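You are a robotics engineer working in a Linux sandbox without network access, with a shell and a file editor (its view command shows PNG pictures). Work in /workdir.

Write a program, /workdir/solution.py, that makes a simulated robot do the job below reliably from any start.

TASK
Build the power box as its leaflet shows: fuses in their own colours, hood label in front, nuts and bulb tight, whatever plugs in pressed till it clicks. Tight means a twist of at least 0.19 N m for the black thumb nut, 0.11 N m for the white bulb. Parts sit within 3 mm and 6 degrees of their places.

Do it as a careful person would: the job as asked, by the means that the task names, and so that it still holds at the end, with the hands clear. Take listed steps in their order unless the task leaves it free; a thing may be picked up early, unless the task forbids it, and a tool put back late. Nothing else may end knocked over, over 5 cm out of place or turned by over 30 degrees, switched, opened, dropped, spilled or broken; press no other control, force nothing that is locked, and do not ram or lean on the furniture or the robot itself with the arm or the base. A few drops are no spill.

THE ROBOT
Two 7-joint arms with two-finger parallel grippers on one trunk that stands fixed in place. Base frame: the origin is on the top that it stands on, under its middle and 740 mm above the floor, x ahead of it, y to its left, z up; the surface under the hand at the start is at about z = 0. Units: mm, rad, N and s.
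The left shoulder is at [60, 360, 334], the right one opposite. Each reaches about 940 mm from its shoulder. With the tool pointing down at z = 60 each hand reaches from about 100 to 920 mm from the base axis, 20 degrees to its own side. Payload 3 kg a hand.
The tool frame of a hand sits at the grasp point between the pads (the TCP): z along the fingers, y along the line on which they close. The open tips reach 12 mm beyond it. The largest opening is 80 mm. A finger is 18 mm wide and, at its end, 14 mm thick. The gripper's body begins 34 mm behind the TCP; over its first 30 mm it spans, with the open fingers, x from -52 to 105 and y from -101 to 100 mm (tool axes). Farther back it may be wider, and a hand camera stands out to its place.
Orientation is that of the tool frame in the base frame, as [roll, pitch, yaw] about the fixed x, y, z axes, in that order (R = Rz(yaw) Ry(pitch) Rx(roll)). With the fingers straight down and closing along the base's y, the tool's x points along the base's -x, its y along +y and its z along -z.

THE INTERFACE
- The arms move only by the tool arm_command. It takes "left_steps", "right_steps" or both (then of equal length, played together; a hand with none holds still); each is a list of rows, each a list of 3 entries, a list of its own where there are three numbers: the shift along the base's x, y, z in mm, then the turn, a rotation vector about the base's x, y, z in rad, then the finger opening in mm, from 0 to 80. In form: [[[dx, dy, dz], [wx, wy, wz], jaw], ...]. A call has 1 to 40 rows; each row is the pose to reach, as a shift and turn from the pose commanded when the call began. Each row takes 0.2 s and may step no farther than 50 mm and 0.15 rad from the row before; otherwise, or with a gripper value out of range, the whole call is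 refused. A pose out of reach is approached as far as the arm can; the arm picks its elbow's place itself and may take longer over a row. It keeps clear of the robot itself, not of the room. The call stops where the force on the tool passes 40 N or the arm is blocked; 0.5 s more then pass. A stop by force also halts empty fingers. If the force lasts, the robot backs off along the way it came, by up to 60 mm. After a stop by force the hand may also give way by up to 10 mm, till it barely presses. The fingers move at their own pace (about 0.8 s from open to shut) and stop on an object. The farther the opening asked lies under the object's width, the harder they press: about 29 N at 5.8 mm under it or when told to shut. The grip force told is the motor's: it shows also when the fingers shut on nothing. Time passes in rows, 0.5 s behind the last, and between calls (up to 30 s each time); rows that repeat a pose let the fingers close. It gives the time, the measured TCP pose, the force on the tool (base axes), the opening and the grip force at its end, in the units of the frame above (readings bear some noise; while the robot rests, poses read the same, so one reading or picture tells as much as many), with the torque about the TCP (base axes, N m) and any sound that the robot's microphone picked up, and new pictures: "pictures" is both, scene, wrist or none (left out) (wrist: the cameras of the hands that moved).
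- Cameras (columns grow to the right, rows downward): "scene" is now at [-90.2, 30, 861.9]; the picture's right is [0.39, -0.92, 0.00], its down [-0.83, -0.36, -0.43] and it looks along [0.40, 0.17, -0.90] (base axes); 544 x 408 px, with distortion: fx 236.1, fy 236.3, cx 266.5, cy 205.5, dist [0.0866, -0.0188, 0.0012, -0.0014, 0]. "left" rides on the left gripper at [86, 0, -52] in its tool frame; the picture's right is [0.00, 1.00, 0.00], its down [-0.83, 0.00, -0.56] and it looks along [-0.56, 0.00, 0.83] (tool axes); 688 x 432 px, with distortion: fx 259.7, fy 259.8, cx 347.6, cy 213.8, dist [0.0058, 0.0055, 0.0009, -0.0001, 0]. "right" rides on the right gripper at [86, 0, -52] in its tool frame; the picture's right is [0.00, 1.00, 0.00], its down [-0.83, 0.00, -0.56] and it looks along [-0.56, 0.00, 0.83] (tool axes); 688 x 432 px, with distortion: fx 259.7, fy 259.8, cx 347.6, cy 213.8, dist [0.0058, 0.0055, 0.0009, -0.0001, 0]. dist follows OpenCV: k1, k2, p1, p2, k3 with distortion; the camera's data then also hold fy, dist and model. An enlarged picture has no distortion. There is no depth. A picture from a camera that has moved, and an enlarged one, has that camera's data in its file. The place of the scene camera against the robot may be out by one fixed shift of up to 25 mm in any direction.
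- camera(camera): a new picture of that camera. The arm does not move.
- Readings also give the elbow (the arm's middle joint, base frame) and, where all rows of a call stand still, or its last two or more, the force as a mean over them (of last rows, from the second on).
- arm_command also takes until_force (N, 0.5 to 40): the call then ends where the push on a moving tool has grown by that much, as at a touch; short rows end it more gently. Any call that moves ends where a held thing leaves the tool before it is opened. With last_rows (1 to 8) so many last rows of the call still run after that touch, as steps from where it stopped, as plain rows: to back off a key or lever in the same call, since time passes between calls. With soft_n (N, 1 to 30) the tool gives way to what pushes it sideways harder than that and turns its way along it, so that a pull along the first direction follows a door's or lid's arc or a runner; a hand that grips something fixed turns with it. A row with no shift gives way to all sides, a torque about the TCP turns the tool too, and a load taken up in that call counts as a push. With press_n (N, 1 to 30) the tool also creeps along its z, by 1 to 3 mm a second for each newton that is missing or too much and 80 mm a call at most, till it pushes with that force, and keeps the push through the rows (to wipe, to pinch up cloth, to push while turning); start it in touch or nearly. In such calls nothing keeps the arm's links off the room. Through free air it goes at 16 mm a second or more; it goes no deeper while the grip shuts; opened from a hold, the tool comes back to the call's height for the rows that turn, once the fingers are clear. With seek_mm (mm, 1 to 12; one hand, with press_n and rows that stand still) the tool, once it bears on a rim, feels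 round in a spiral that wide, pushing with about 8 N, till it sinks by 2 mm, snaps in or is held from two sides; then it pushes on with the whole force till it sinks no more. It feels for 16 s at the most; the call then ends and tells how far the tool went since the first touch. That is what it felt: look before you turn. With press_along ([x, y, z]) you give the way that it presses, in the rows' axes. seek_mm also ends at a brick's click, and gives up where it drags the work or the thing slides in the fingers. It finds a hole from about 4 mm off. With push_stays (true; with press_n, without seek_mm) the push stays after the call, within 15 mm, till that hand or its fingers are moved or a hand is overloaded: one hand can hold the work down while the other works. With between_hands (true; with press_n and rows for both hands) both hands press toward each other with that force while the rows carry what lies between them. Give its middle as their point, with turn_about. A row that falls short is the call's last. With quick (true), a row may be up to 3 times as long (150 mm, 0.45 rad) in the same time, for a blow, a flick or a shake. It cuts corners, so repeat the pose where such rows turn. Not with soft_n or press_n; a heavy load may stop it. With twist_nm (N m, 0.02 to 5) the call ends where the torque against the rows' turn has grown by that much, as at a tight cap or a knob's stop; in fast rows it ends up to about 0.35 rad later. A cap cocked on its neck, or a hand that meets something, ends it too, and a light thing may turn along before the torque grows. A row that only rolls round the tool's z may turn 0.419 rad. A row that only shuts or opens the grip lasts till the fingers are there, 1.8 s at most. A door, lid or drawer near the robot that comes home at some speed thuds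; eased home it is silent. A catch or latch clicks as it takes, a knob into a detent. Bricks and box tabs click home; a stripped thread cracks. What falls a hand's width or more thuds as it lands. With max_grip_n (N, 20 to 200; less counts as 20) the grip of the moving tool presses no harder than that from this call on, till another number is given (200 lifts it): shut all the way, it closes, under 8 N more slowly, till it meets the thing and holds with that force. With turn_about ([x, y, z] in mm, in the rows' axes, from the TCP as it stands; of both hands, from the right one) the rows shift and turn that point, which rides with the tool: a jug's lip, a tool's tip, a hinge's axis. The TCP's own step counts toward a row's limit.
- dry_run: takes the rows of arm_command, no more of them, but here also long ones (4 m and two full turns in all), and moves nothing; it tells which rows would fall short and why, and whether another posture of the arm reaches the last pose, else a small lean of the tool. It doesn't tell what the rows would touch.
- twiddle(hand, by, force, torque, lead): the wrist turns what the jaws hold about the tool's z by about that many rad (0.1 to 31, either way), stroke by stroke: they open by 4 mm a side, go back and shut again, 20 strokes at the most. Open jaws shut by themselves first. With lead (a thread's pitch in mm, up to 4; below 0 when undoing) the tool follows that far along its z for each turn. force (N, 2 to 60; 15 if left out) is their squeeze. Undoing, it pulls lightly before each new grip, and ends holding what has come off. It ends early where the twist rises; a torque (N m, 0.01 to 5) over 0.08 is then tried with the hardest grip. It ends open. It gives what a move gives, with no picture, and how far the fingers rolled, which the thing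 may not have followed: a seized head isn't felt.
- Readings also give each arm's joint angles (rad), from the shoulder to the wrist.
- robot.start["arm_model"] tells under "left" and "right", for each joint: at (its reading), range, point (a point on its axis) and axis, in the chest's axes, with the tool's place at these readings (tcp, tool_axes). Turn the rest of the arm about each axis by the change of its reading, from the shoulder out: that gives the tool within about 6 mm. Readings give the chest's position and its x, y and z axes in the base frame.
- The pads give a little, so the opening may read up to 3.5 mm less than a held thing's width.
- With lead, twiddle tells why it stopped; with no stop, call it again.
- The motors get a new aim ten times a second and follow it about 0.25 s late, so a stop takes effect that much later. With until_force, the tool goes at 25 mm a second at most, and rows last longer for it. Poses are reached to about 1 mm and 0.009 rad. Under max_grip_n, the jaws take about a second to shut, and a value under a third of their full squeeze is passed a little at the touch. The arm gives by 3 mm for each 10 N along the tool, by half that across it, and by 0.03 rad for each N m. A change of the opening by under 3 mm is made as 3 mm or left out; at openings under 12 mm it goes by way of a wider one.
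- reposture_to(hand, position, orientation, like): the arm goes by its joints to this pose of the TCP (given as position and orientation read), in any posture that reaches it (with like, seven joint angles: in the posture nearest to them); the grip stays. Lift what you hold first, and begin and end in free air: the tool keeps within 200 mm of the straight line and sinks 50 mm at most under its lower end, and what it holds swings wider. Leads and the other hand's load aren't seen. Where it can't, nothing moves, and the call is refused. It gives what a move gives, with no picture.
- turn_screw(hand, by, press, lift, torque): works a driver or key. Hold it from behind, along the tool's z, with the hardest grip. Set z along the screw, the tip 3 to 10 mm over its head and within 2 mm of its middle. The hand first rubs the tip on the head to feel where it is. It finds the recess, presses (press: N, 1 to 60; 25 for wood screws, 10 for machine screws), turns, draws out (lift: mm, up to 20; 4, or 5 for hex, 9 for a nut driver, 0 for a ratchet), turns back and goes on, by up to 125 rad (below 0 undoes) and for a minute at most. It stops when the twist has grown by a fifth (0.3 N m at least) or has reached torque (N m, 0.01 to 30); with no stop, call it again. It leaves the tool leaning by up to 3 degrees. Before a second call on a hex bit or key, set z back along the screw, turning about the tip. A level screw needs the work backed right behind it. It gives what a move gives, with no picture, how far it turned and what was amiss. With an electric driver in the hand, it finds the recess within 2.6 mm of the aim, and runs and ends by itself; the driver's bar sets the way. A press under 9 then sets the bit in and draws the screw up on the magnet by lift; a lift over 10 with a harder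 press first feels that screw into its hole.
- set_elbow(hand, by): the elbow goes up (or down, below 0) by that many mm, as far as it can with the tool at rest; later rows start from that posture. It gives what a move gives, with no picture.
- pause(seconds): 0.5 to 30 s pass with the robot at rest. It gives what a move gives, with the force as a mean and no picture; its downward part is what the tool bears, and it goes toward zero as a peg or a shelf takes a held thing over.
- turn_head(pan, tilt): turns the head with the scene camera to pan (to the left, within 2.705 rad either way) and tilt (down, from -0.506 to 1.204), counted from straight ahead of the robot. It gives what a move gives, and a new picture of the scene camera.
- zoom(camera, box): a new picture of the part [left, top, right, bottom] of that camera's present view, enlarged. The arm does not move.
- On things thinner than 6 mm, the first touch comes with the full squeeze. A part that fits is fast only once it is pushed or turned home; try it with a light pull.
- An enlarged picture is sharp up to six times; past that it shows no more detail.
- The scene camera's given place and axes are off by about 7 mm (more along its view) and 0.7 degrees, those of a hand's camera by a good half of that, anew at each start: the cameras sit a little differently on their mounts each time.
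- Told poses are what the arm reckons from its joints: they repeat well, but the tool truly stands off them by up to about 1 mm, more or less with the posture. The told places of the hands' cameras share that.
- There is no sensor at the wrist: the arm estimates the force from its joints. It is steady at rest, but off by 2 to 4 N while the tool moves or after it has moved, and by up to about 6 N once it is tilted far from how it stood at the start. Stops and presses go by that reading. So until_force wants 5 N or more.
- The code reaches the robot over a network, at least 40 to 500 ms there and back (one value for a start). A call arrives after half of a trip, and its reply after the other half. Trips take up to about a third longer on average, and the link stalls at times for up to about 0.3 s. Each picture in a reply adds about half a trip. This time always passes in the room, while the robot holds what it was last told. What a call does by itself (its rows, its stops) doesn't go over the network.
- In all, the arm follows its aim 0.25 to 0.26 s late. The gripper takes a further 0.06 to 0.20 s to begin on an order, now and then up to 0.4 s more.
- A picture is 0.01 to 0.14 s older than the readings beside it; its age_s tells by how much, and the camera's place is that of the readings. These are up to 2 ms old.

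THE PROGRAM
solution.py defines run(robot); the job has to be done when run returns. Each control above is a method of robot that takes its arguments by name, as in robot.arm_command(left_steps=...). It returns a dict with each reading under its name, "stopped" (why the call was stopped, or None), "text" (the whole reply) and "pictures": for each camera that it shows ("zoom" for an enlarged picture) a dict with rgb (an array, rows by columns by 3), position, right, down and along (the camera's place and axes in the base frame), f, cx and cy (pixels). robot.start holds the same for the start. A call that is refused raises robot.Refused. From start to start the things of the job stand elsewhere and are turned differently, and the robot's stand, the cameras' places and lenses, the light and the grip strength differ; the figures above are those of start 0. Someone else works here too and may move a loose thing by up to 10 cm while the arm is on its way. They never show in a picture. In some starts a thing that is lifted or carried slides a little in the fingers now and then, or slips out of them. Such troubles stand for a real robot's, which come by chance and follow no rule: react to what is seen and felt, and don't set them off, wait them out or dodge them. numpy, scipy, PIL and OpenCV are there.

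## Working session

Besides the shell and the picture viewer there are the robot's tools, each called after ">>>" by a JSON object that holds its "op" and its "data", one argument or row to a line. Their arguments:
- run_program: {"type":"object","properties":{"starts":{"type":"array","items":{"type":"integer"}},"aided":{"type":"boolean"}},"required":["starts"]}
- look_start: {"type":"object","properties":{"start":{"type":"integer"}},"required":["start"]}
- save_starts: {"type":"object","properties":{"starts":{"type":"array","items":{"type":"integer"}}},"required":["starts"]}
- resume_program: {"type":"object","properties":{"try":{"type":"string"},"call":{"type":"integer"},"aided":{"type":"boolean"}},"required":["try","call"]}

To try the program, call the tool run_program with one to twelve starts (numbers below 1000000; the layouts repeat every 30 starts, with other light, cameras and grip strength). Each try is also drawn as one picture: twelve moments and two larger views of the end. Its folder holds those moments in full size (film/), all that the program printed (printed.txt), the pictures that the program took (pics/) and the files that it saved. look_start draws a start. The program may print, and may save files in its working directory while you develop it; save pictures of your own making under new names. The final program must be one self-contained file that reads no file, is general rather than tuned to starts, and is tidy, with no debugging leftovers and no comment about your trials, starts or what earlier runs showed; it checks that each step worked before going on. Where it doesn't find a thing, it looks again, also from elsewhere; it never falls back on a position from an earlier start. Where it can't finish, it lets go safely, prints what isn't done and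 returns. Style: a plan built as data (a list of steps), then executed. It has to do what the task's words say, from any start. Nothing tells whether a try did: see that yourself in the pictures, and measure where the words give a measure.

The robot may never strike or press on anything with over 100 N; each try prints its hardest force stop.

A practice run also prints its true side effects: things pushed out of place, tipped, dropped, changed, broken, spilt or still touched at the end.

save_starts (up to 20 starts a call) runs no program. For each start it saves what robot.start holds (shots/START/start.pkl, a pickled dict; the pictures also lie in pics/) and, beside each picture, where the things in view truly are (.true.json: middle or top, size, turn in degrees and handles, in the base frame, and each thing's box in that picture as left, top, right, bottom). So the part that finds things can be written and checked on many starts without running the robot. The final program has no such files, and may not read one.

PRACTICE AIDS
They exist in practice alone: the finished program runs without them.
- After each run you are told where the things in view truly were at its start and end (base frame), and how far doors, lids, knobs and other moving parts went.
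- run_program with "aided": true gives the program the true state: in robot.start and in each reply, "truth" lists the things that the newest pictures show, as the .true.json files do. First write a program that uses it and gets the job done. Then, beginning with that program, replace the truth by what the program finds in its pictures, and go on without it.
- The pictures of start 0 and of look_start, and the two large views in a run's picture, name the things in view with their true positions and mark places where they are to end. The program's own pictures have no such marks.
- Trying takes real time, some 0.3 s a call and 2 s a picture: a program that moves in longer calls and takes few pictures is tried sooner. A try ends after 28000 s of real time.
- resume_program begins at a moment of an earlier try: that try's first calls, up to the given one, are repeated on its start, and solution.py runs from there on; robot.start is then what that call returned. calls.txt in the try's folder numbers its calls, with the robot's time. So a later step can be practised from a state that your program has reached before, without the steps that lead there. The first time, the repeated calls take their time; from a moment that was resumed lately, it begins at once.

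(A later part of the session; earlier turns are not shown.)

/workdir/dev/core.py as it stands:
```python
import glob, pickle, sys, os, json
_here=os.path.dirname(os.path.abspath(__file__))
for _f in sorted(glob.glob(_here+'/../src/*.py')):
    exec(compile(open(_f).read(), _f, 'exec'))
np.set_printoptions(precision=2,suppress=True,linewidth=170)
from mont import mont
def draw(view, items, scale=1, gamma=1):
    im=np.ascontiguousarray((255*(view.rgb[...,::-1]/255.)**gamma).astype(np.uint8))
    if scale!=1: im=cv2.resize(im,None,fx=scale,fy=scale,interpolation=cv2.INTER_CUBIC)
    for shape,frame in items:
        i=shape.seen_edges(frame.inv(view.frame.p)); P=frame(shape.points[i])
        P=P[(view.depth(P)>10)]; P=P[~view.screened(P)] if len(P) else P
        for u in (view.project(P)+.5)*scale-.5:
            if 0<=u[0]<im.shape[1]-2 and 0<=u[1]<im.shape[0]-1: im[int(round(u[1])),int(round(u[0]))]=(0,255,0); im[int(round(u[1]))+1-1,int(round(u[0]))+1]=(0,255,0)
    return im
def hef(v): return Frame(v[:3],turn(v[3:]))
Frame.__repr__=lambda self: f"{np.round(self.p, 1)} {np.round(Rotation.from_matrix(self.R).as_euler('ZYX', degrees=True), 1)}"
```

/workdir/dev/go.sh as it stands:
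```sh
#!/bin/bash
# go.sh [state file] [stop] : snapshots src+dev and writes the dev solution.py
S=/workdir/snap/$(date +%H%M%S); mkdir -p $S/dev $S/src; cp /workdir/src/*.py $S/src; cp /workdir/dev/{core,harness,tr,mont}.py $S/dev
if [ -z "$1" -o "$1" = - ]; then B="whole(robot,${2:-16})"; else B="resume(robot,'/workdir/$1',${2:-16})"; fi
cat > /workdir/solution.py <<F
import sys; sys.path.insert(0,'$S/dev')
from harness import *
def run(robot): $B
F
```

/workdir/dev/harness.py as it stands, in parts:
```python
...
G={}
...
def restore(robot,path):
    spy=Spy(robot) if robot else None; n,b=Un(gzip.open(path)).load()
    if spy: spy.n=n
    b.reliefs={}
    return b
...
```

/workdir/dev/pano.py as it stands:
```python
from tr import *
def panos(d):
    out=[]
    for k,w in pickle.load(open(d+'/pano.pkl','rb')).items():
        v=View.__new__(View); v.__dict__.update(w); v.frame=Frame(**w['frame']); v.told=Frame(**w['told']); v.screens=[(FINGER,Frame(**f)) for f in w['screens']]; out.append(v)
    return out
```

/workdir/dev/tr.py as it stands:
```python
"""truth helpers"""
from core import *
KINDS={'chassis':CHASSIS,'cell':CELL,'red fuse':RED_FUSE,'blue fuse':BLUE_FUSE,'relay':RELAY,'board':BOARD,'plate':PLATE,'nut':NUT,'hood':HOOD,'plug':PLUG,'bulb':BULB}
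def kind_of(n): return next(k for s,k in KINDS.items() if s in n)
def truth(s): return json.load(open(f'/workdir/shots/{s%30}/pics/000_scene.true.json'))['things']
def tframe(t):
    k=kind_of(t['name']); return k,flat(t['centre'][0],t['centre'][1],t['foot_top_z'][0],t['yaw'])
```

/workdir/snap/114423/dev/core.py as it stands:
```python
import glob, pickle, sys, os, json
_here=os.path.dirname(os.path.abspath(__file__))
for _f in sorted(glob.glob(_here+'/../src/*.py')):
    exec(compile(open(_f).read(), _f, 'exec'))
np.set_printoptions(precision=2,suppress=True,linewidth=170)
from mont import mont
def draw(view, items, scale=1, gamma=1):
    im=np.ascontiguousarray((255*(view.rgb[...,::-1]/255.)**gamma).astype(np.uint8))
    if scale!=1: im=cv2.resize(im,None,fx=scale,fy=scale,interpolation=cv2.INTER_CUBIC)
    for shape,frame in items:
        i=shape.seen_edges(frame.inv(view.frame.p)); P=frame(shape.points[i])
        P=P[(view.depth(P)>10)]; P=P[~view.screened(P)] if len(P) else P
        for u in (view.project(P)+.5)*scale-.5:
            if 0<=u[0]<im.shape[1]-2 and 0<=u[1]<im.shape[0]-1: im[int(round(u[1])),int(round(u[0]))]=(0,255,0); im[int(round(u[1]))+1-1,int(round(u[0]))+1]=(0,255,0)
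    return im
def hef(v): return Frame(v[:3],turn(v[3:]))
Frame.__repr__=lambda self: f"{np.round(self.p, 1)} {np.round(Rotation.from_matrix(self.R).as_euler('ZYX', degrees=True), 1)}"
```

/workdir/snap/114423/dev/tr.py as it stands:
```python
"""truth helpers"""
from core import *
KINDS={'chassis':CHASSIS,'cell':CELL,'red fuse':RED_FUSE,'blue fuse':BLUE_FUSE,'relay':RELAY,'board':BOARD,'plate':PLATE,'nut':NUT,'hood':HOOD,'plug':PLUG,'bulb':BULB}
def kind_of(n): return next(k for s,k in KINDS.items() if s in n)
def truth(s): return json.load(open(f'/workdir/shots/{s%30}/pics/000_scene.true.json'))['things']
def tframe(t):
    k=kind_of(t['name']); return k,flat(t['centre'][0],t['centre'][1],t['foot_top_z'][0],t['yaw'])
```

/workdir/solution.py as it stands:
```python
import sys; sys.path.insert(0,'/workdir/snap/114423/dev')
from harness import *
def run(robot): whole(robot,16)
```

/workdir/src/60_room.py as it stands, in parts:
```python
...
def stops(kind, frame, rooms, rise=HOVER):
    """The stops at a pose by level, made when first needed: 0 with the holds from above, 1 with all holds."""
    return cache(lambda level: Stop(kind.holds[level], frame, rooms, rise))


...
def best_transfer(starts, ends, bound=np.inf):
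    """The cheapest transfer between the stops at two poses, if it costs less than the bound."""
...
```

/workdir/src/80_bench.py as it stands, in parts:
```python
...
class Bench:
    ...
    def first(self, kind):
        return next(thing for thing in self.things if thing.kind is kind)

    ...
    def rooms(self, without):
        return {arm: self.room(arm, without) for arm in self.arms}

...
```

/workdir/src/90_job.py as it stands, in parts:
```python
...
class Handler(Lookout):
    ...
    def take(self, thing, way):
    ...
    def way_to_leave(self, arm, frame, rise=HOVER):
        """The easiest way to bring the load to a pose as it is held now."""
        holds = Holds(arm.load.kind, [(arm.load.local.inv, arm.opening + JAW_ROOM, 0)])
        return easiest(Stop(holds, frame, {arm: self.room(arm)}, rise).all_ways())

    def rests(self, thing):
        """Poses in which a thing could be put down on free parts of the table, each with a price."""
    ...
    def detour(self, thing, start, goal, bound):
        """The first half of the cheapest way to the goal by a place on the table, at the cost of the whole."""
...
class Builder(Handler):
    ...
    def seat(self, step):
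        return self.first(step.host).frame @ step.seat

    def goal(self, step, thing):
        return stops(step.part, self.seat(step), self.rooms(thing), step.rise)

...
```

```bash
cd /workdir && cat src/40_parts.py src/50_search.py
```

```text
# ---------------------------------------------------------------------------
# The gripper, in its tool frame
# ---------------------------------------------------------------------------

def slab(x, y, z):
    """A level rectangle between two pairs of bounds."""
    return ring(np.mean(x), np.mean(y), z, np.ptp(x), np.ptp(y))


def loft(*rings):
    return Solid(rings, None, edges=False)


FINGER = Shape([loft(slab((-8.8, 9), (0, 15), -6.4), slab((-8.8, 9), (0, 14.2), 9.5), slab((-7, 7), (0, 13), 11.3)),
                loft(slab((-10.4, 10.4), (15, 24), -21.3), slab((-9, 9), (8, 15.4), -6.4)),
                loft(slab((-11.4, 11.4), (11.5, 26.5), -36), slab((-11.4, 11.4), (11.5, 26), -22))])
PALM = Shape([loft(slab((-32, 32), (-101, 101), -110), slab((-32, 32), (-101, 101), -85),
                   slab((-21, 21), (-101, 101), -60), slab((-14, 14), (-100, 100), -34)),
              loft(slab((-52, -28), (-16, 16), -84), slab((-52, -28), (-16, 16), -46)),
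              loft(slab((73, 110), (-16, 16), -87), slab((73, 110), (-16, 16), -47)),
              loft(slab((28, 82), (-12, 12), -100), slab((28, 82), (-12, 12), -70)),
              lathe(0, 0, [(46, -200), (46, -110)], None, 12, edges=False)])
HAND_BALLS = np.array([*((0, y, z, 24) for y in (-78, -39, 0, 39, 78) for z in (-58, -80)), (88, 0, -58, 19),
                       (60, 0, -85, 17), (-40, 0, -65, 18), *((0, 0, z, 48) for z in (-140, -195, -250)),
                       (0, 25, 0, 12), (0, -25, 0, 12), (0, 36, -28, 12), (0, -36, -28, 12)])
FINGER_SKIN, PALM_SKIN = FINGER.skin(4), PALM.skin(11)
FINGER_EDGES = np.array([
    [(9.0, 9.37, 9.1), (9.11, 9.32, -6.4)], [(8.05, 0.59, 9.77), (8.98, 14.2, 9.36)],
    [(8.98, 14.2, 9.36), (9.14, 14.25, -6.38)], [(9.12, 7.94, -6.42), (-7.87, 7.97, -6.38)],
    [(-7.87, 7.97, -6.38), (-7.94, 0.29, -6.15)], [(9.12, 7.94, -6.42), (10.52, 16.61, -21.57)],
    [(9.14, 15.41, -6.13), (10.41, 24.06, -21.03)], [(11.39, 11.62, -23.57), (10.88, 15.91, -23.32)]])


def finger_frames(opening):
    return [flat(0, opening / 2), flat(0, -opening / 2, yaw=180)]


def finger_lines(opening):
    one = FINGER_EDGES + Y * opening / 2
    return Lines(*np.concatenate([one, one * (1, -1, 1)]).transpose(1, 0, 2))


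# ---------------------------------------------------------------------------
# The parts; each frame sits under the middle of the part as it stands when built in
# ---------------------------------------------------------------------------

ROUND = 24


@dataclass(frozen=True)
class Grip:
    """The pads close across `width`, along the bearing `across` of the part.

    `height` is where they hold it from straight above, `slanted` where they may hold it at a slant, and
    `depths` how far back from those places they may stay. On a ball they may also be rolled."""
    across: float
    width: float
    height: float
    slanted: tuple = ()
    depths: tuple = (0, 4, 8)
    rolls: tuple = (0,)


@dataclass(eq=False)
class Kind:
    """`symmetry` counts the like poses in a full turn about z; `lying` lists the other ways to rest on a table;
    `perch` is how high it stands in its holder, and a `shaky` one is better put down lying.
    After the turn `twin` it looks nearly the same; if that is `subtle`, it shows only from very near."""
    name: str
    solids: list
    colour: str
    symmetry: int = 1
    grips: tuple = ()
    lying: tuple = ()
    perch: float = 0
    shaky: bool = False
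    twin: np.ndarray = None
    subtle: bool = False

    @cached_property
    def radius(self):
        return np.linalg.norm(np.ptp(np.vstack([s.rings.reshape(-1, 3) for s in self.solids]), axis=0)) / 2

    @cached_property
    def shape(self):
        return Shape(self.solids, np.clip(self.radius / 40, 0.7, 2.5))

    @cached_property
    def middle(self):
        return (self.shape.corners.min(0) + self.shape.corners.max(0)) / 2

    @cached_property
    def skin(self):
        return self.shape.skin(np.clip(self.radius / 8, 5, 12))

    @cached_property
    def spins(self):
        return [flat(0, 0, yaw=360 * k / self.symmetry) for k in range(self.symmetry)]

    @cached_property
    def holds(self):
        """The ways to hold it from straight above, and all ways to hold it."""
        return [Holds(self, list(possible_holds(self, slanted))) for slanted in (False, True)]

    @cached_property
    def paint(self):
        """Points on the bare coloured faces: their places, normals and indices into COLOURS."""
        patches = []
        for index, solid in enumerate(self.solids):
            if solid.colour in COLOURS:
                points, normals = solid.surface(min(self.radius / 7, 15))
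                bare = self.shape.gaps(points + 0.4 * normals) > 0
                for mark in (s for s in self.solids[index + 1:] if s.mark):
                    planes = mark.faces()[2]
                    bare &= ((points - 0.5 * normals) @ planes[:, :3].T > planes[:, 3]).any(1)
                patches.append(np.c_[points, normals, np.full(len(points), list(COLOURS).index(solid.colour))][bare])
        patches = np.vstack(patches)
        return patches[:, :3], patches[:, 3:6], patches[:, 6].astype(int)

    @cached_property
    def heart(self):
        """The middle of the faces in its main colour."""
        return self.paint[0][self.paint[2] == list(COLOURS).index(self.colour)].mean(0)

    def plain(self, frame):
        """The like pose of a round part that has its x level and its y rising; any other part's as it is."""
        if self.symmetry != ROUND or abs(frame.R[2, 2]) > 0.9999:
            return frame
        return frame @ flat(0, 0, yaw=np.degrees(np.arctan2(-frame.R[2, 0], frame.R[2, 1])))

    def nearest(self, frame, other):
        """Of the poses that are like `frame`, the one that is turned least from the other."""
        R, pitch = frame.R.T @ other.R, 360 / self.symmetry
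        yaw = np.degrees(np.arctan2(R[1, 0] - R[0, 1], R[0, 0] + R[1, 1]))
        return frame @ flat(0, 0, yaw=yaw if self.symmetry == ROUND else pitch * round(yaw / pitch))

    def alike(self, a, b, mm, degrees=12):
        """Whether two poses of the part differ by less than this, at its middle."""
        return (a @ Frame(self.middle)).is_near(self.nearest(b, a) @ Frame(self.middle), mm, degrees)

    def twin_of(self, frame):
        return frame @ Frame(self.middle, self.twin) @ Frame(-self.middle)

    def lowest(self, frame):
        return frame(self.shape.corners)[:, 2].min()

    def resting(self, x, y, R, level=0.0):
        """The part turned by R, with its middle over (x, y) and its lowest point on the level."""
        return Frame((*((x, y) - (R @ self.middle)[:2]), level - (self.shape.corners @ R[2]).min()), R)


def both(make):
    return [make(side) for side in (-1, 1)]


def fuse(colour):
    return Kind(f"{colour} fuse", [
        block(0, 0, 29, 9, 12, 34, colour, 1), *both(lambda s: block(8.5 * s, 0, 7.8, 1.5, 0, 12, "mirror")),
        *both(lambda s: slot(8.5 * s, 0, 4, 2.4, 34, "mirror"))], colour, 2,
        (Grip(90, 9, 27, (23,)), Grip(0, 29, 27, (17, 22), (0, 4, 8, 11))), (about(X, 90), about(Y, 90)), 8, True)


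WELLS = [(x, y) for x in (-80, -40, 0) for y in (-26, 26)]
STUDS = (-112, 32)
GLOBE = [(22.5 * np.cos(a), 43.5 + 22.5 * np.sin(a)) for a in np.radians(np.arange(-60, 85, 12))]

CHASSIS = Kind("chassis", [
    block(0, 0, 288.2, 143.9, 0, 14, "steel", 3), slot(0, 0, 276.5, 132.5, 22, corner=2), slot(0, 0, 268.2, 124.1, 22),
    *both(lambda s: block(136.2 * s, 0, 4, 131, 14, 22, "dark", edges=False)),
    *both(lambda s: block(0, 64.1 * s, 275, 4, 14, 22, "dark", edges=False)),
    block(-40, 0, 120, 94, 14, 32, "dark", 3), *(circle(x, y, 16.6, 32) for x, y in WELLS),
    *(lathe(x, 0, [(6.9, 14), (6.9, 81.5)], "dark") for x in STUDS),
    *(lathe(x, 0, [(3, 81.5), (3, 99), (2.8, 100.5)], "steel") for x in STUDS),
    block(78, -42, 36, 18, 14, 30, "red", 2), block(78, 42, 36, 18, 14, 30, "blue", 2),
    *(slot(78 + x, y, 8.9, 2.5, 30) for x in (-8.5, 8.5) for y in (-42, 42)),
    block(78, 0, 32.1, 32.1, 14, 30, "white", 2), *(slot(78 + x, y, 7.1, 2.5, 30) for x in (-8, 8) for y in (-8, 8)),
    block(119.1, 0, 11.4, 57, 14, 29.8, "dark"), slot(119.1, 0, 2.5, 48.6, 29.8)], "dark", twin=about(Z, 180))
CELL = Kind("cell", [
    lathe(0, 0, [(16, 0), (16, 65.3), (15.3, 66)], "blue"), circle(0, 0, 13.5, 66, "red"),
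    lathe(0, 0, [(6.5, 66), (6.5, 68)], "steel")], "blue", ROUND, (Grip(0, 32, 61, (56, 45, 33), (0, 4)),),
    (about(X, 90), about(X, 180)), twin=about(X, 180))
RED_FUSE, BLUE_FUSE = fuse("red"), fuse("blue")
RELAY = Kind("relay", [
    block(0, 0, 28, 28, 12, 38.5, "yellow", 1),
    *(block(x, y, 6.3, 1.5, 0, 12, "mirror") for x in (-8, 8) for y in (-8, 8))], "yellow", 2,
    (Grip(90, 28, 32, (27,)), Grip(0, 28, 32, (27,)), Grip(90, 28, 39)), (about(X, 90), about(Y, 90)),
    twin=about(Z, 90), subtle=True)
BOARD = Kind("charger board", [
    block(0, 0, 1.8, 47.5, 0, 58, "green"), block(0, 0, 9.6, 35.6, 36.4, 56.8, "mirror"),
    *both(lambda s: slot(3 * s, 0, 3.6, 35.6, 56.8, "white", edges=False))], "white", 2,
    (Grip(0, 9.6, 51, (47,)), Grip(90, 47.5, 51, (45, 35), (0, 4, 8, 11)), Grip(0, 9.6, 56)),
    (about(Y, 84), about(X, 90)), 5, True)
PLATE = Kind("contact plate", [
    block(0, 0, 168, 80, 0, 6, "orange", 10), block(0, 0, 59, 13, 6, 18, "dark", 1),
    *both(lambda s: circle(72 * s, 0, 3.5, 6)), *both(lambda s: slot(0, 26 * s, 108, 14, 6))], "orange", 2,
    (Grip(90, 13, 19, (21,), (0, 2)), Grip(0, 59, 19, (21,), (0, 2))))
NUT = Kind("thumb nut", [
    lathe(0, 0, [(12.4, 3.5), (12.4, 15)], "dark"), circle(0, 0, 3.1, 15),
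    lathe(0, 0, [(7, 0), (7, 3.5)], "dark")], "dark", ROUND, (Grip(0, 25, 15, (9,), (0, 4, 8, 11)),),
    (about(X, 90), about(X, 180)), twin=about(X, 180))
HOOD = Kind("hood", [
    block(0, 0, 283.4, 139.6, 0, 105, "orange"), block(0, 0, 69.5, 14, 122.5, 135, "dark", 1),
    *both(lambda s: block(30 * s, 0, 9, 12, 105, 122.5, "dark", edges=False)),
    lathe(-92, 0, [(14, 105), (14, 124.5)], "white"), circle(-92, 0, 9, 124.5),
    lathe(92, 0, [(13, 105), (13, 121.5)], "dark"), circle(92, 0, 7.5, 121.5)], "orange", 1,
    (Grip(90, 14, 130, (129,), (0, 4)), Grip(0, 69.5, 130, (129,), (0, 4))), perch=14, twin=about(Z, 180))
PLUG = Kind("plug", [
    lathe(0, 0, [(4.75, 0), (4.75, 13)], "red"), lathe(0, 0, [(12, 13), (12, 19)], "red"),
    lathe(0, 0, [(7.3, 19), (7.3, 26.5)], "red"),
    lathe(0, 0, [(11.5, 26.5), (12.8, 28), (12.8, 40.3), (11.3, 42)], "red")], "red", ROUND,
    (Grip(0, 25.5, 36, (33, 29)),), (about(X, 86), about(X, 180)), 6, True, about(X, 180))
BULB = Kind("bulb", [
    lathe(0, 0, [(6, 0), (6, 14)], "mirror"), lathe(0, 0, [(9, 14), (11, 24)], "white"), lathe(0, 0, GLOBE, "white")],
    "white", ROUND, (Grip(0, 45, 46, (43.5,), (2,), (0, -25, 25, -50, 50)),), (about(X, 68),), 6, True)
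RACK = Kind("rack", [
    block(0, 0, 280, 70, 0, 20, "wood", 3), slot(10, 0, 24, 20, 20), circle(110, 0, 5.1, 20),
    *(slot(x, 0, 26, 2.7, 20) for x in (-110, -50)), slot(60, 0, 2.7, 49.5, 20)], "wood")
STAND = Kind("bulb stand", [lathe(0, 0, [(30, 0), (30, 22)], "wood"), circle(0, 0, 7, 22)], "wood", ROUND)
LEAFLET = Kind("leaflet", [
    Solid([slab((0.571 * z, 190 - 0.11 * z), (-211, 211), z) for z in np.linspace(0, 266, 12)], "card", edges=False),
    slot(0, 0, 306, 422, 0, "print").at(Frame((76, 0, 133), about(Y, -60.3)))], "print")
MOUNTS = Kind("robot's feet", [
    lathe(0, 0, [(53, 0), (53, 48)], "steel", edges=False), block(-20, 0, 156, 62, 0, 102, "steel", edges=False),
    *both(lambda s: block(18, 360 * s, 226, 190, 0, 18, "steel", 40, edges=False)),
    *both(lambda s: block(25, 360 * s, 210, 150, 0, 70, "steel", 50, edges=False))], "steel")
COLUMNS = [*both(lambda s: lathe(60, 360 * s, [(70, 0), (70, 300)], "steel")), block(-20, 0, 80, 50, 100, 400, "steel")]

# The robot's fixed bodies as rods (end, end, radius), with the berth that it gives them.
TRUNK = [((0, 0, 100), (-165, 0, 860), 24), ((-60, 0, 75), (10, 0, 75), 38), ((0, 0, 0), (0, 0, 20), 62),
         *both(lambda s: ((58, 360 * s, 0), (58, 360 * s, 104), 112)),
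         *both(lambda s: ((60, 360 * s, 140), (60, 360 * s, 334), 73))]


# ---------------------------------------------------------------------------
# Finding things
# ---------------------------------------------------------------------------

RESTING = 0.35


def table_colour(view):
    """The colour of the table in a view of most of it."""
    pixels = view.project(np.mgrid[0:550:10, -400:400:10, 0:1].reshape(3, -1).T)
    columns, rows = pixels[view.inside(pixels)].astype(int).T
    return np.median(view.rgb[rows, columns], 0)


def suitability(features, bounds):
    inside = [np.minimum(f - low, high - f) / soft for f, (low, high), soft in zip(features, bounds, (0.04, 0.04, 0.12))]
    return np.clip(np.minimum.reduce(inside), -1, 1).astype(np.float16)


class Tints:
    """How well each pixel of a view suits each of COLOURS, from -1 to 1; 0 where the fingers are in the way."""

    TAKEN = -0.3

    def __init__(self, view, table):
        self.view, self.reserved = view, np.zeros(view.rgb.shape[:2], bool)
        logs = np.log((cv2.GaussianBlur(view.rgb, (3, 3), 0) + np.float32(8)) / np.float32(table + 8))
        features = logs[..., 0] - logs[..., 1], logs[..., 2] - logs[..., 1], logs.max(-1)
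        self.maps = np.array([suitability(features, bounds) for bounds in COLOURS.values()])
        black = suitability(features, BLACK)
        for colour, also in (("dark", black), ("green", np.minimum(black, 0.4)), ("print", np.minimum(-self.of("table"), 0.15))):
            np.maximum(self.of(colour), also, out=self.of(colour))
        self.maps[:, view.rgb.max(-1) == 0] = 0
        for shape, frame in view.screens:
            for solid in shape.solids:
                self.maps[(slice(None), *self.cover(frame(solid.rings), 1.5))] = 0

    def of(self, colour):
        return self.maps[list(COLOURS).index(colour)]

    def cover(self, corners, margin):
        """Rows and columns of the pixels on a convex body, or up to `margin` mm beside it."""
        points = self.view.before(corners.reshape(-1, 3))
        if len(points) == 0:
            return np.zeros((2, 0), int)
        hull = cv2.convexHull(np.round(self.view.project(points)).astype(np.int32))
        mask = np.zeros(self.maps.shape[1:], np.uint8)
        cv2.fillConvexPoly(mask, hull, 1)
        cv2.polylines(mask, [hull], True, 1, 1 + int(2 * margin * self.view.focal[0] / max(self.view.depth(points).mean(), 50)))
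        x, y, wide, high = cv2.boundingRect(mask)
        rows, columns = np.nonzero(mask[y:y + high, x:x + wide])
        return rows + y, columns + x

    def reserve(self, corners):
        """Keeps the pixels on a body in the search, whatever lies behind it."""
        self.reserved[tuple(self.cover(corners, 3))] = True

    def explain(self, solids, frame):
        """Takes the pixels that these solids account for out of the search for other things."""
        for solid in (s for s in solids if s.colour):
            rows, columns = self.cover(frame(solid.rings), 8 if solid.colour == "card" else 3)
            own = self.of(solid.colour)[rows, columns] > -0.9 if solid.colour in COLOURS else ~self.reserved[rows, columns]
            rows, columns = rows[own], columns[own]
            self.maps[:, rows, columns] = np.where(self.maps[:, rows, columns] == 0, 0, self.TAKEN)

    def confine(self, outline):
        """Takes all that lies beyond the table out of the search."""
        inside = np.zeros(self.maps.shape[1:], bool)
        inside[tuple(self.cover(np.c_[outline, np.zeros(4)], 0))] = True
        self.maps[:, ~inside] = np.minimum(self.maps[:, ~inside], 0)

    def at(self, colours, points):
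        pixels = self.view.project(points) + 0.5
        inside = self.view.inside(pixels)
        pixels = np.where(inside[..., None], pixels, 0).astype(int)
        return self.maps[colours, pixels[..., 1], pixels[..., 0]] * inside

    def around(self, colour, points, radius):
        """The mean suitability for a colour within about `radius` mm of each point."""
        shrink = max(1, round(radius * self.view.focal[0] / self.view.depth(points).mean() / 2))
        small = cv2.resize(np.maximum(np.float32(self.of(colour)), 0), None, fx=1 / shrink, fy=1 / shrink,
                           interpolation=cv2.INTER_AREA)
        pixels = self.view.project(points)
        columns, rows = np.clip(pixels / shrink, 0, np.array(small.shape[::-1]) - 1).astype(int).T
        return cv2.GaussianBlur(small, (0, 0), 1.2)[rows, columns] * self.view.inside(pixels)

    def agreement(self, kind, places, axes):
        """For many poses of a kind: the area that shows in its colours less that which doesn't, and all that shows."""
        points, normals, colours = kind.paint
        points = placed(points, places, axes)
        rays = self.view.frame.p - points
        facing = np.maximum(0, np.einsum("npi,npi->np", rays, normals @ axes.transpose(0, 2, 1)))
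        facing *= self.view.frame.p[2] ** 2 * np.einsum("npi,npi->np", rays, rays) ** -1.5
        values = self.at(colours, points)
        return (facing * values).sum(1), (facing * (values != 0)).sum(1)


def table_outline(tints):
    """The table's corners, from where its colour shows."""
    grid = np.mgrid[-150:900:10, -1100:1100:10, 0:1][..., 0].transpose(1, 2, 0)
    shows = np.any([t.at(0, grid) > 0 for t in tints], 0)
    labels, count = ndimage.label(ndimage.binary_dilation(ndimage.binary_opening(shows, iterations=2)))
    sizes = np.bincount(labels[labels > 0])
    return cv2.boxPoints(cv2.minAreaRect(grid[sizes[labels] > 0.08 * sizes.max()][:, :2].astype(np.float32)))


def within(outline, points, margin=0):
    """Which points lie inside a rectangle by at least the margin."""
    sides = outline[[1, 3]] - outline[0]
    along = (points[..., :2] - outline[0]) @ unit(sides).T
    return ((along > margin) & (along < np.linalg.norm(sides, axis=1) - margin)).all(-1)


def peaks(kind, tints, spots, heights, count):
    """The points over the spots, at these heights, around which a kind's main colour shows most."""
    grid = np.vstack([np.c_[spots, np.full(len(spots), z)] for z in heights])
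    heat = sum(t.around(kind.colour, grid, kind.radius / 3) for t in tints)
    for _ in range(count):
        best = grid[heat.argmax()]
        heat[np.linalg.norm((grid - best) * (1, 1, 0.5), axis=1) < 0.7 * kind.radius] = -np.inf
        yield best


def colour_pose(kind, tints, hearts, turns, levels):
    """The pose that covers a kind's colours best, sought from each of the places with each of the turns.

    With `levels` it only turns about the vertical, and its lowest point stays between those two heights."""
    def best_of(hearts, axes):
        places = hearts - axes @ kind.heart
        low = (axes[..., 2, :] @ kind.skin.T).min(-1) + places[..., 2]
        lift = (np.clip(low, *(levels or (0, np.inf))) - low)[..., None] * Z
        scores = sum(t.agreement(kind, (places + lift).reshape(-1, 3), axes.reshape(-1, 3, 3))[0] for t in tints)
        best = np.arange(len(low)), scores.reshape(low.shape).argmax(1)
        return (hearts + lift)[best], axes[best], scores.reshape(low.shape)[best]

    hearts, axes = np.broadcast_arrays(np.array(hearts)[:, None, :, None], np.array(turns))
    hearts, axes, scores = best_of(hearts[..., 0], axes)
    rng, free = np.random.default_rng(0), (0, 0, 1) if levels else (1, 1, 1)
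    for size, keep in zip(np.geomspace(2, 0.06, 14), (12, 8, 6, 4, 3, 3, 2, 2, 2, 2, 2, 2, 2, 2)):
        top = np.argsort(-scores)[:keep]
        steps = rng.normal(size=(len(top), 50, 6)) * np.linspace(0, size, 50)[:, None]
        spins = Rotation.from_rotvec(steps[..., 3:].reshape(-1, 3) * free * 0.3).as_matrix().reshape(len(top), 50, 3, 3)
        hearts, axes, scores = best_of(hearts[top, None] + steps[..., :3] * kind.radius / 4, spins @ axes[top, None])
    best = scores.argmax()
    return Frame(hearts[best] - axes[best] @ kind.heart, axes[best])


def quarter_turns(kind, tints, pose):
    """The pose, and those of its quarter turns about the vertical that the colours can't tell from it."""
    heart, kept = pose(kind.heart), []
    poses = [Frame(heart, about(Z, yaw)) @ pose.shifted(-heart) for yaw in (0, 180, 90, 270)]
    areas = sum(t.agreement(kind, *stacked(poses))[0] for t in tints)
    for turned, area in zip(poses, areas):
        if not kept or (area > 0.7 * areas[0] and not any(kind.alike(turned, other, 7) for other in kept)):
            kept.append(kind.plain(turned))
    return kept


def settled(kind, pose, tints, others):
    """An upright pose, slid along the line of sight until it stands on the table or in a holder that is near."""
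    held = any(shape.gaps(frame.inv([(*pose.p[:2], 5)]))[0] < 0 for shape, frame in others)
    sight, drop = pose(kind.middle) - np.mean([t.view.frame.p for t in tints], 0), pose.p[2] - kind.perch * held
    return pose.shifted(-sight * drop / sight[2]) if pose.R[2, 2] > 0.99 and abs(drop) < kind.perch + 2 else pose


def guesses(kind, tints, spots, others):
    """Poses worth a closer look, each with its doubt."""
    shift, everywhere = 2 + kind.radius / 60, []
    for R in (np.eye(3), *kind.lying):
        height, perch = (R @ kind.heart)[2] - kind.lowest(Frame(R=R)), kind.perch * (R[2, 2] == 1)
        turns = [about(Z, yaw) @ R for yaw in np.arange(0, 360, 12)]
        everywhere += turns
        cov = doubt((shift, shift, RESTING), (0.5 + perch / 6, 0.5 + perch / 6, 1 + 60 * shift / kind.radius))
        pose = colour_pose(kind, tints, list(peaks(kind, tints, spots, [height + perch / 2], 5)), turns, (0, perch))
        for turned in quarter_turns(kind, tints, pose):
            yield settled(kind, turned, tints, others), cov
    if kind.lying:
        hearts = list(peaks(kind, tints, spots, np.arange(10, 125, 14), 4))
        yield kind.plain(colour_pose(kind, tints, hearts, everywhere, None)), doubt(shift, 5)


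def usualness(kind, frame):
    """A bonus for standing upright, none for lying in a known way, and a penalty for any other pose."""
    if not -3 < kind.lowest(frame) < kind.perch + 3:
        return -0.08
    slopes = np.abs(np.arccos(np.clip([R[2, 2] for R in (frame.R, np.eye(3), *kind.lying)], -1, 1)))
    like = np.abs(slopes[1:] - slopes[0]) < 0.09
    return 0.08 if like[0] else 0.0 if like.any() else -0.08


@dataclass
class Find:
    """A pose, how much its edges and all of it look like the thing (1 at best), and the edges and area that it explains."""
    frame: Frame
    support: float
    likeness: float
    evidence: np.ndarray
    bonus: float


def appraise(kind, tints, others, pose, cov, bonus=0.0):
    """Fits a pose to each view by itself, as the cameras don't quite agree."""
    fits = [fit_edges([(kind.shape, t.view)], pose, cov, others) for t in tints]
    area, shown = sum(np.ravel(t.agreement(kind, *stacked([fit.frame]))) for t, fit in zip(tints, fits))
    found, length = np.array([fit.support * fit.shown for fit in fits]) + 1e-6, sum(fit.shown for fit in fits)
    frame = pose.nudged(np.average([pose.step_to(fit.frame) for fit in fits], 0, found))
    support = found.sum() / max(length, 25)
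    likeness = 0.5 * support + 0.5 * area / max(shown, 0.12 * len(kind.paint[0]))
    return Find(frame, support, likeness, np.array([found.sum() - 0.3 * length, area]), bonus + usualness(kind, frame))


def likeliest(finds):
    most = 1 + np.abs([find.evidence for find in finds]).max(0)
    return max(finds, key=lambda find: 0.5 * find.likeness + 0.35 * (find.evidence / most).sum() + find.bonus)


def search(kind, tints, spots, others, expected=(), rounds=3):
    """The likeliest find of a kind near the spots; `expected` may hold more guesses."""
    finds = [appraise(kind, tints, others, *guess) for guess in (*expected, *guesses(kind, tints, spots, others))]
    best = likeliest(finds)
    if kind.twin is not None:
        best = likeliest([*finds, appraise(kind, tints, others, kind.twin_of(best.frame), doubt(1 + kind.radius / 60, 1))])
    spots = spots[np.linalg.norm(spots - best.frame(kind.heart)[:2], axis=1) > 40]
    if best.likeness > 0.55 or rounds == 1 or len(spots) == 0:
        return best
    return max(best, search(kind, tints, spots, others, (), rounds - 1), key=lambda find: find.likeness + find.bonus)
```

```bash
cd /workdir/dev && (timeout 550 python tsearch.py 63 65 66 68 69 > o1.txt 2>&1 & timeout 550 python tsearch.py 70 71 72 73 75 > o2.txt 2>&1; wait); cat o1.txt o2.txt
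```

```text
63 29s ho74 ch73 le79@485,316,0 co78 ra70 ce59 ce60 ce58 ce59 ce59 ce53 bu71 bu41 re75 ch55 pl69 re68 bl65 th88 th85
65 23s ho71 ch75 le61@549,-173,0 co75 ra67 ce58 ce56 ce56 ce57 ce55 ce55 bu80 bu64 re69 ch48 pl70 re68 bl68 th83 th84
66 28s ho74 ch74 le74@528,226,-1 co82 ra61 ce61 ce58 ce62 ce59 ce55 ce57 bu79 bu31 re80 ch53 pl72 re70 bl74 th83 th83
68 27s ho70 ch77 le81@547,110,0 co81 ra69 ce63 ce61 ce66 ce64 ce59 ce65 bu74 bu45 re69 ch55 pl72 re78 bl75 th84 th85
69 27s ho78 ch65 le81@554,36,1 co74 ra72 ce59 ce59 ce58 ce57 ce57 ce55 bu72 bu47 re75 ch56 pl66 re70 bl68 th87 th85
70 31s ho79 ch75 le71@540,101,-3 co80 ra73 ce64 ce63 ce61 ce57 ce56 ce54 bu74 bu41 re72 ch52 pl70 re70 bl70 th88 th84
71 25s ho70 ch77 le78@552,118,0 co78 ra75 ce61 ce64 ce58 ce60 ce57 ce61 bu79 bu47 re70 ch57 pl72 re70 bl69 th88 th84
72 27s ho67 ch71 le78@495,234,0 co76 ra68 ce56 ce58 ce55 ce56 ce57 ce57 bu76 bu71 re73 ch46 pl69 re68 bl68 th80 th77
73 30s ho81 ch75 le78@517,102,0 co77 ra71 ce63 ce60 ce61 ce63 ce59 ce57 bu80 bu78 re74 ch53 pl67 re72 bl72 th86 th86
75 28s ho71 ch77 le77@528,120,2 co78 ra75 ce56 ce56 ce55 ce60 ce57 ce42 bu75 bu80 re73 ch59 pl71 re69 bl72 th85 th84
```

```bash
cd /workdir/dev && cat > t.py <<'E'
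from harness import *
import time
G['echo']=True
b=restore(None,'/workdir/runs/034_start80/state_0683.pkl')
step=PLAN[15]; t=b.first(BULB); print(t.frame,t.lost,t.carrier)
t0=time.time()
ends=stops(BULB,t.frame,b.rooms(t)),b.goal(step,t)
d=best_transfer(*ends); print(d.cost,d.take and (d.take.arm.side,d.take.tool,d.take.cost,d.leave.cost),time.time()-t0)
if d.cost>10:
    a=b.detour(t,*ends,d.cost); print(a.cost,a.take and (a.take.arm.side,a.take.tool,a.take.cost,a.leave.cost),time.time()-t0)
b=restore(None,'/workdir/runs/034_start79/state_0242.pkl')
for t in b.things:
    if t.carrier in b.arms: print(t.kind.name,t.frame,t.local); arm=t.carrier; th=t
step=PLAN[len(b.built)]
print(step.name, b.way_to_leave(arm,b.seat(step),step.rise))
n=0
for rest,price in b.rests(th):
    w=b.way_to_leave(arm,rest); n+=1
    if w: print(rest,price,w.cost); break
print(n,time.time()-t0, resource.getrusage(0).ru_maxrss//1024)
E
timeout 500 python t.py
```

```text
[ 243.9 -365.1    5.6] [-16.5 -40.1 -58.7] False None
11.75451592665816 ('left', [ 240.6 -323.9   24.3] [-100.8  -44.8 -174.6], np.float64(5.931326377802375), np.float64(1.2404279500671334)) 1.4194080829620361
48.89126794718087 ('left', [ 240.9 -324.8   24.7] [ 52.4  19.  178.8], np.float64(0.5124130574212753), np.float64(0.12546933767068597)) 3.815117359161377
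red fuse [462.5  74.   59.8] [-91.   -1.7   1.1] [-0.   1.2 25.1] [  0.2  -6.8 179.9]
red fuse into the red holder None
[340.   0.   0.] [0. 0. 0.] 20 0.030565176710350094
73 4.357685804367065 209
```

```bash
cd /workdir && dev/go.sh
```

```text
(no output)
```

>>> {"op": "run_program", "data": {
  "starts": [106,107,110]
}}

```text
start 106: the program ran to its end; ended at 1522 s after 869 calls; force stops 0; side effects: none; picture: runs/035_start106/film.png
truly, at the start (base frame, mm): power box chassis middle [311.0, 176.0, 51.0], turned -93.0 degrees; large blue cell middle [569.0, -149.0, 34.0], turned -174.0 degrees; large blue cell middle [343.0, -137.0, 34.0], turned -21.0 degrees; large blue cell middle [195.0, -131.0, 34.0], turned -59.0 degrees; large blue cell middle [113.0, -126.0, 34.0], turned 103.0 degrees; large blue cell middle [664.0, -128.0, 34.0], turned -148.0 degrees; large blue cell middle [90.0, 139.0, 34.0], turned 33.0 degrees; contact plate middle [451.0, 267.0, 9.0], turned -92.0 degrees; red fuse middle [445.0, -20.0, 25.0], turned -90.0 degrees; blue fuse middle [445.0, -80.0, 25.0], turned -90.0 degrees; yellow relay middle [283.0, -85.0, 20.0], turned -52.0 degrees; charger board middle [445.0, -189.0, 34.0], turned -90.0 degrees; black thumb nut middle [475.0, 115.0, 8.0], turned 94.0 degrees; black thumb nut middle [426.0, 52.0, 8.0], turned -85.0 degrees; orange hood middle [428.0, 554.0, 68.0], turned -73.0 degrees; red isolator plug middle [445.0, -240.0, 27.0], turned -90.0 degrees
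truly, at the end (base frame, mm): power box chassis middle [311.0, 176.0, 51.0], turned -93.0 degrees; large blue cell middle [287.0, 217.0, 48.0], turned -103.0 degrees; contact plate middle [313.0, 216.0, 91.0], turned -93.0 degrees; black thumb nut middle [317.0, 288.0, 95.0], turned 97.0 degrees; orange hood middle [311.0, 176.0, 82.0], turned -93.0 degrees; red isolator plug middle [306.0, 84.0, 142.0], turned -41.0 degrees; white bulb middle [315.0, 268.0, 155.0], turned 160.0 degrees; power box leaflet middle [632.0, 150.0, 133.0], turned -89.0 degrees
cell 6 into its well: there is no clear way
cell 6 into its well: there is no clear way
red fuse into the red holder: there is too little room at the red fuse
relay into its socket: the relay isn't where it was
relay into its socket: there is too little room at the relay
relay into its socket: there is too little room at the relay
charger board into its slot: the charger board slipped out of the fingers
charger board into its slot: there is too little room at the charger board
built 16 calls 869 cpu 134 MB 458

start 107: the program ran to its end; ended at 1297 s after 681 calls; force stops 0; side effects: none; picture: runs/035_start107/film.png
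truly, at the start (base frame, mm): power box chassis middle [314.0, 205.0, 51.0], turned -89.0 degrees; large blue cell middle [214.0, -291.0, 34.0], turned -147.0 degrees; large blue cell middle [176.0, 163.0, 34.0], turned 23.0 degrees; large blue cell middle [551.0, -249.0, 34.0], turned -163.0 degrees; large blue cell middle [99.0, 46.0, 34.0], turned -46.0 degrees; large blue cell middle [245.0, -1.0, 34.0], turned 6.0 degrees; large blue cell middle [277.0, -104.0, 34.0], turned -130.0 degrees; contact plate middle [471.0, 319.0, 9.0], turned -85.0 degrees; red fuse middle [445.0, 30.0, 25.0], turned -90.0 degrees; blue fuse middle [445.0, -30.0, 25.0], turned -90.0 degrees; yellow relay middle [512.0, 19.0, 20.0], turned -111.0 degrees; charger board middle [445.0, -139.0, 34.0], turned -90.0 degrees; black thumb nut middle [436.0, 189.0, 8.0], turned 137.0 degrees; black thumb nut middle [317.0, 2.0, 8.0], turned -80.0 degrees; orange hood middle [342.0, 568.0, 68.0], turned -142.0 degrees; red isolator plug middle [445.0, -190.0, 27.0], turned -90.0 degrees
truly, at the end (base frame, mm): power box chassis middle [314.0, 205.0, 51.0], turned -89.0 degrees; contact plate middle [313.0, 245.0, 91.0], turned -90.0 degrees; yellow relay middle [315.0, 128.0, 38.0], turned 91.0 degrees; orange hood middle [314.0, 205.0, 82.0], turned -89.0 degrees; red isolator plug middle [315.0, 113.0, 142.0], turned -21.0 degrees; white bulb middle [312.0, 297.0, 155.0], turned -88.0 degrees; power box leaflet middle [645.0, 125.0, 133.0], turned -90.0 degrees
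hood on, label in front: the hood lies otherwise than was thought
hood on, label in front: the fingers didn't get hold of the hood
built 16 calls 681 cpu 73 MB 458

start 110: the program ran to its end; ended at 2470 s after 1066 calls; force stops 0; side effects: bb nut is still touched; picture: runs/035_start110/film.png
truly, at the start (base frame, mm): power box chassis middle [258.0, 131.0, 51.0], turned -77.0 degrees; large blue cell middle [162.0, -142.0, 34.0], turned 136.0 degrees; large blue cell middle [344.0, -189.0, 34.0], turned -87.0 degrees; large blue cell middle [97.0, 47.0, 34.0], turned 79.0 degrees; large blue cell middle [328.0, -64.0, 34.0], turned -88.0 degrees; large blue cell middle [544.0, -186.0, 34.0], turned 22.0 degrees; large blue cell middle [272.0, -175.0, 34.0], turned -74.0 degrees; contact plate middle [427.0, 239.0, 9.0], turned -94.0 degrees; red fuse middle [445.0, -20.0, 25.0], turned -90.0 degrees; blue fuse middle [445.0, -80.0, 25.0], turned -90.0 degrees; yellow relay middle [516.0, 29.0, 20.0], turned 106.0 degrees; charger board middle [445.0, -189.0, 34.0], turned -90.0 degrees; black thumb nut middle [399.0, 74.0, 8.0], turned -107.0 degrees; black thumb nut middle [443.0, 70.0, 8.0], turned 0.0 degrees; orange hood middle [314.0, 535.0, 68.0], turned 52.0 degrees; red isolator plug middle [462.0, -306.0, 21.0], turned -105.0 degrees
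truly, at the end (base frame, mm): power box chassis middle [254.0, 132.0, 51.0], turned -76.0 degrees; large blue cell middle [229.0, 125.0, 48.0], turned -96.0 degrees; large blue cell middle [219.0, 164.0, 48.0], turned 20.0 degrees; large blue cell middle [209.0, 204.0, 48.0], turned 95.0 degrees; large blue cell middle [270.0, 176.0, 48.0], turned 108.0 degrees; contact plate middle [245.0, 171.0, 91.0], turned -77.0 degrees; red fuse middle [233.0, 45.0, 35.0], turned 104.0 degrees; blue fuse middle [314.0, 66.0, 35.0], turned -76.0 degrees; yellow relay middle [273.0, 56.0, 38.0], turned -76.0 degrees; charger board middle [283.0, 16.0, 43.0], turned 104.0 degrees; black thumb nut middle [228.0, 240.0, 95.0], turned -129.0 degrees; black thumb nut middle [440.0, 101.0, 57.0], turned 69.0 degrees; orange hood middle [314.0, 535.0, 68.0], turned 52.0 degrees; red isolator plug middle [462.0, -306.0, 21.0], turned -105.0 degrees; white bulb middle [243.0, -354.0, 33.0], turned -94.0 degrees; power box leaflet middle [651.0, 117.0, 133.0], turned -89.0 degrees
thumb nut 1 onto its stud: the thumb nut didn't get tight
thumb nut 1 onto its stud: the thumb nut didn't get tight
thumb nut 1 onto its stud: the thumb nut didn't get tight
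thumb nut 1 onto its stud: the thumb nut doesn't sit as it should
thumb nut 1 onto its stud: the thumb nut isn't where it was
thumb nut 1 onto its stud: the thumb nut didn't go in
thumb nut 1 onto its stud: the thumb nut didn't go in
thumb nut 1 onto its stud: the thumb nut didn't go in
thumb nut 1 onto its stud: the thumb nut didn't go in
thumb nut 1 onto its stud: the thumb nut didn't go in
thumb nut 1 onto its stud: the thumb nut didn't go in
thumb nut 1 onto its stud: the thumb nut didn't go in
thumb nut 1 onto its stud: the thumb nut didn't go in
thumb nut 1 onto its stud: there is no place to put the thumb nut down
thumb nut 1 onto its stud: there is no place to put the thumb nut down
thumb nut 1 onto its stud: there is no place to put the thumb nut down
thumb nut 1 onto its stud: there is no place to put the thumb nut down
thumb nut 1 onto its stud: there is no place to put the thumb nut down
thumb nut 1 onto its stud: there is no place to put the thumb nut down
letting go: there is no place to put the thumb nut down
letting go: there is no place to put the thumb nut down
letting go: there is no place to put the thumb nut down
built 11 calls 1066 cpu 131 MB 485
```

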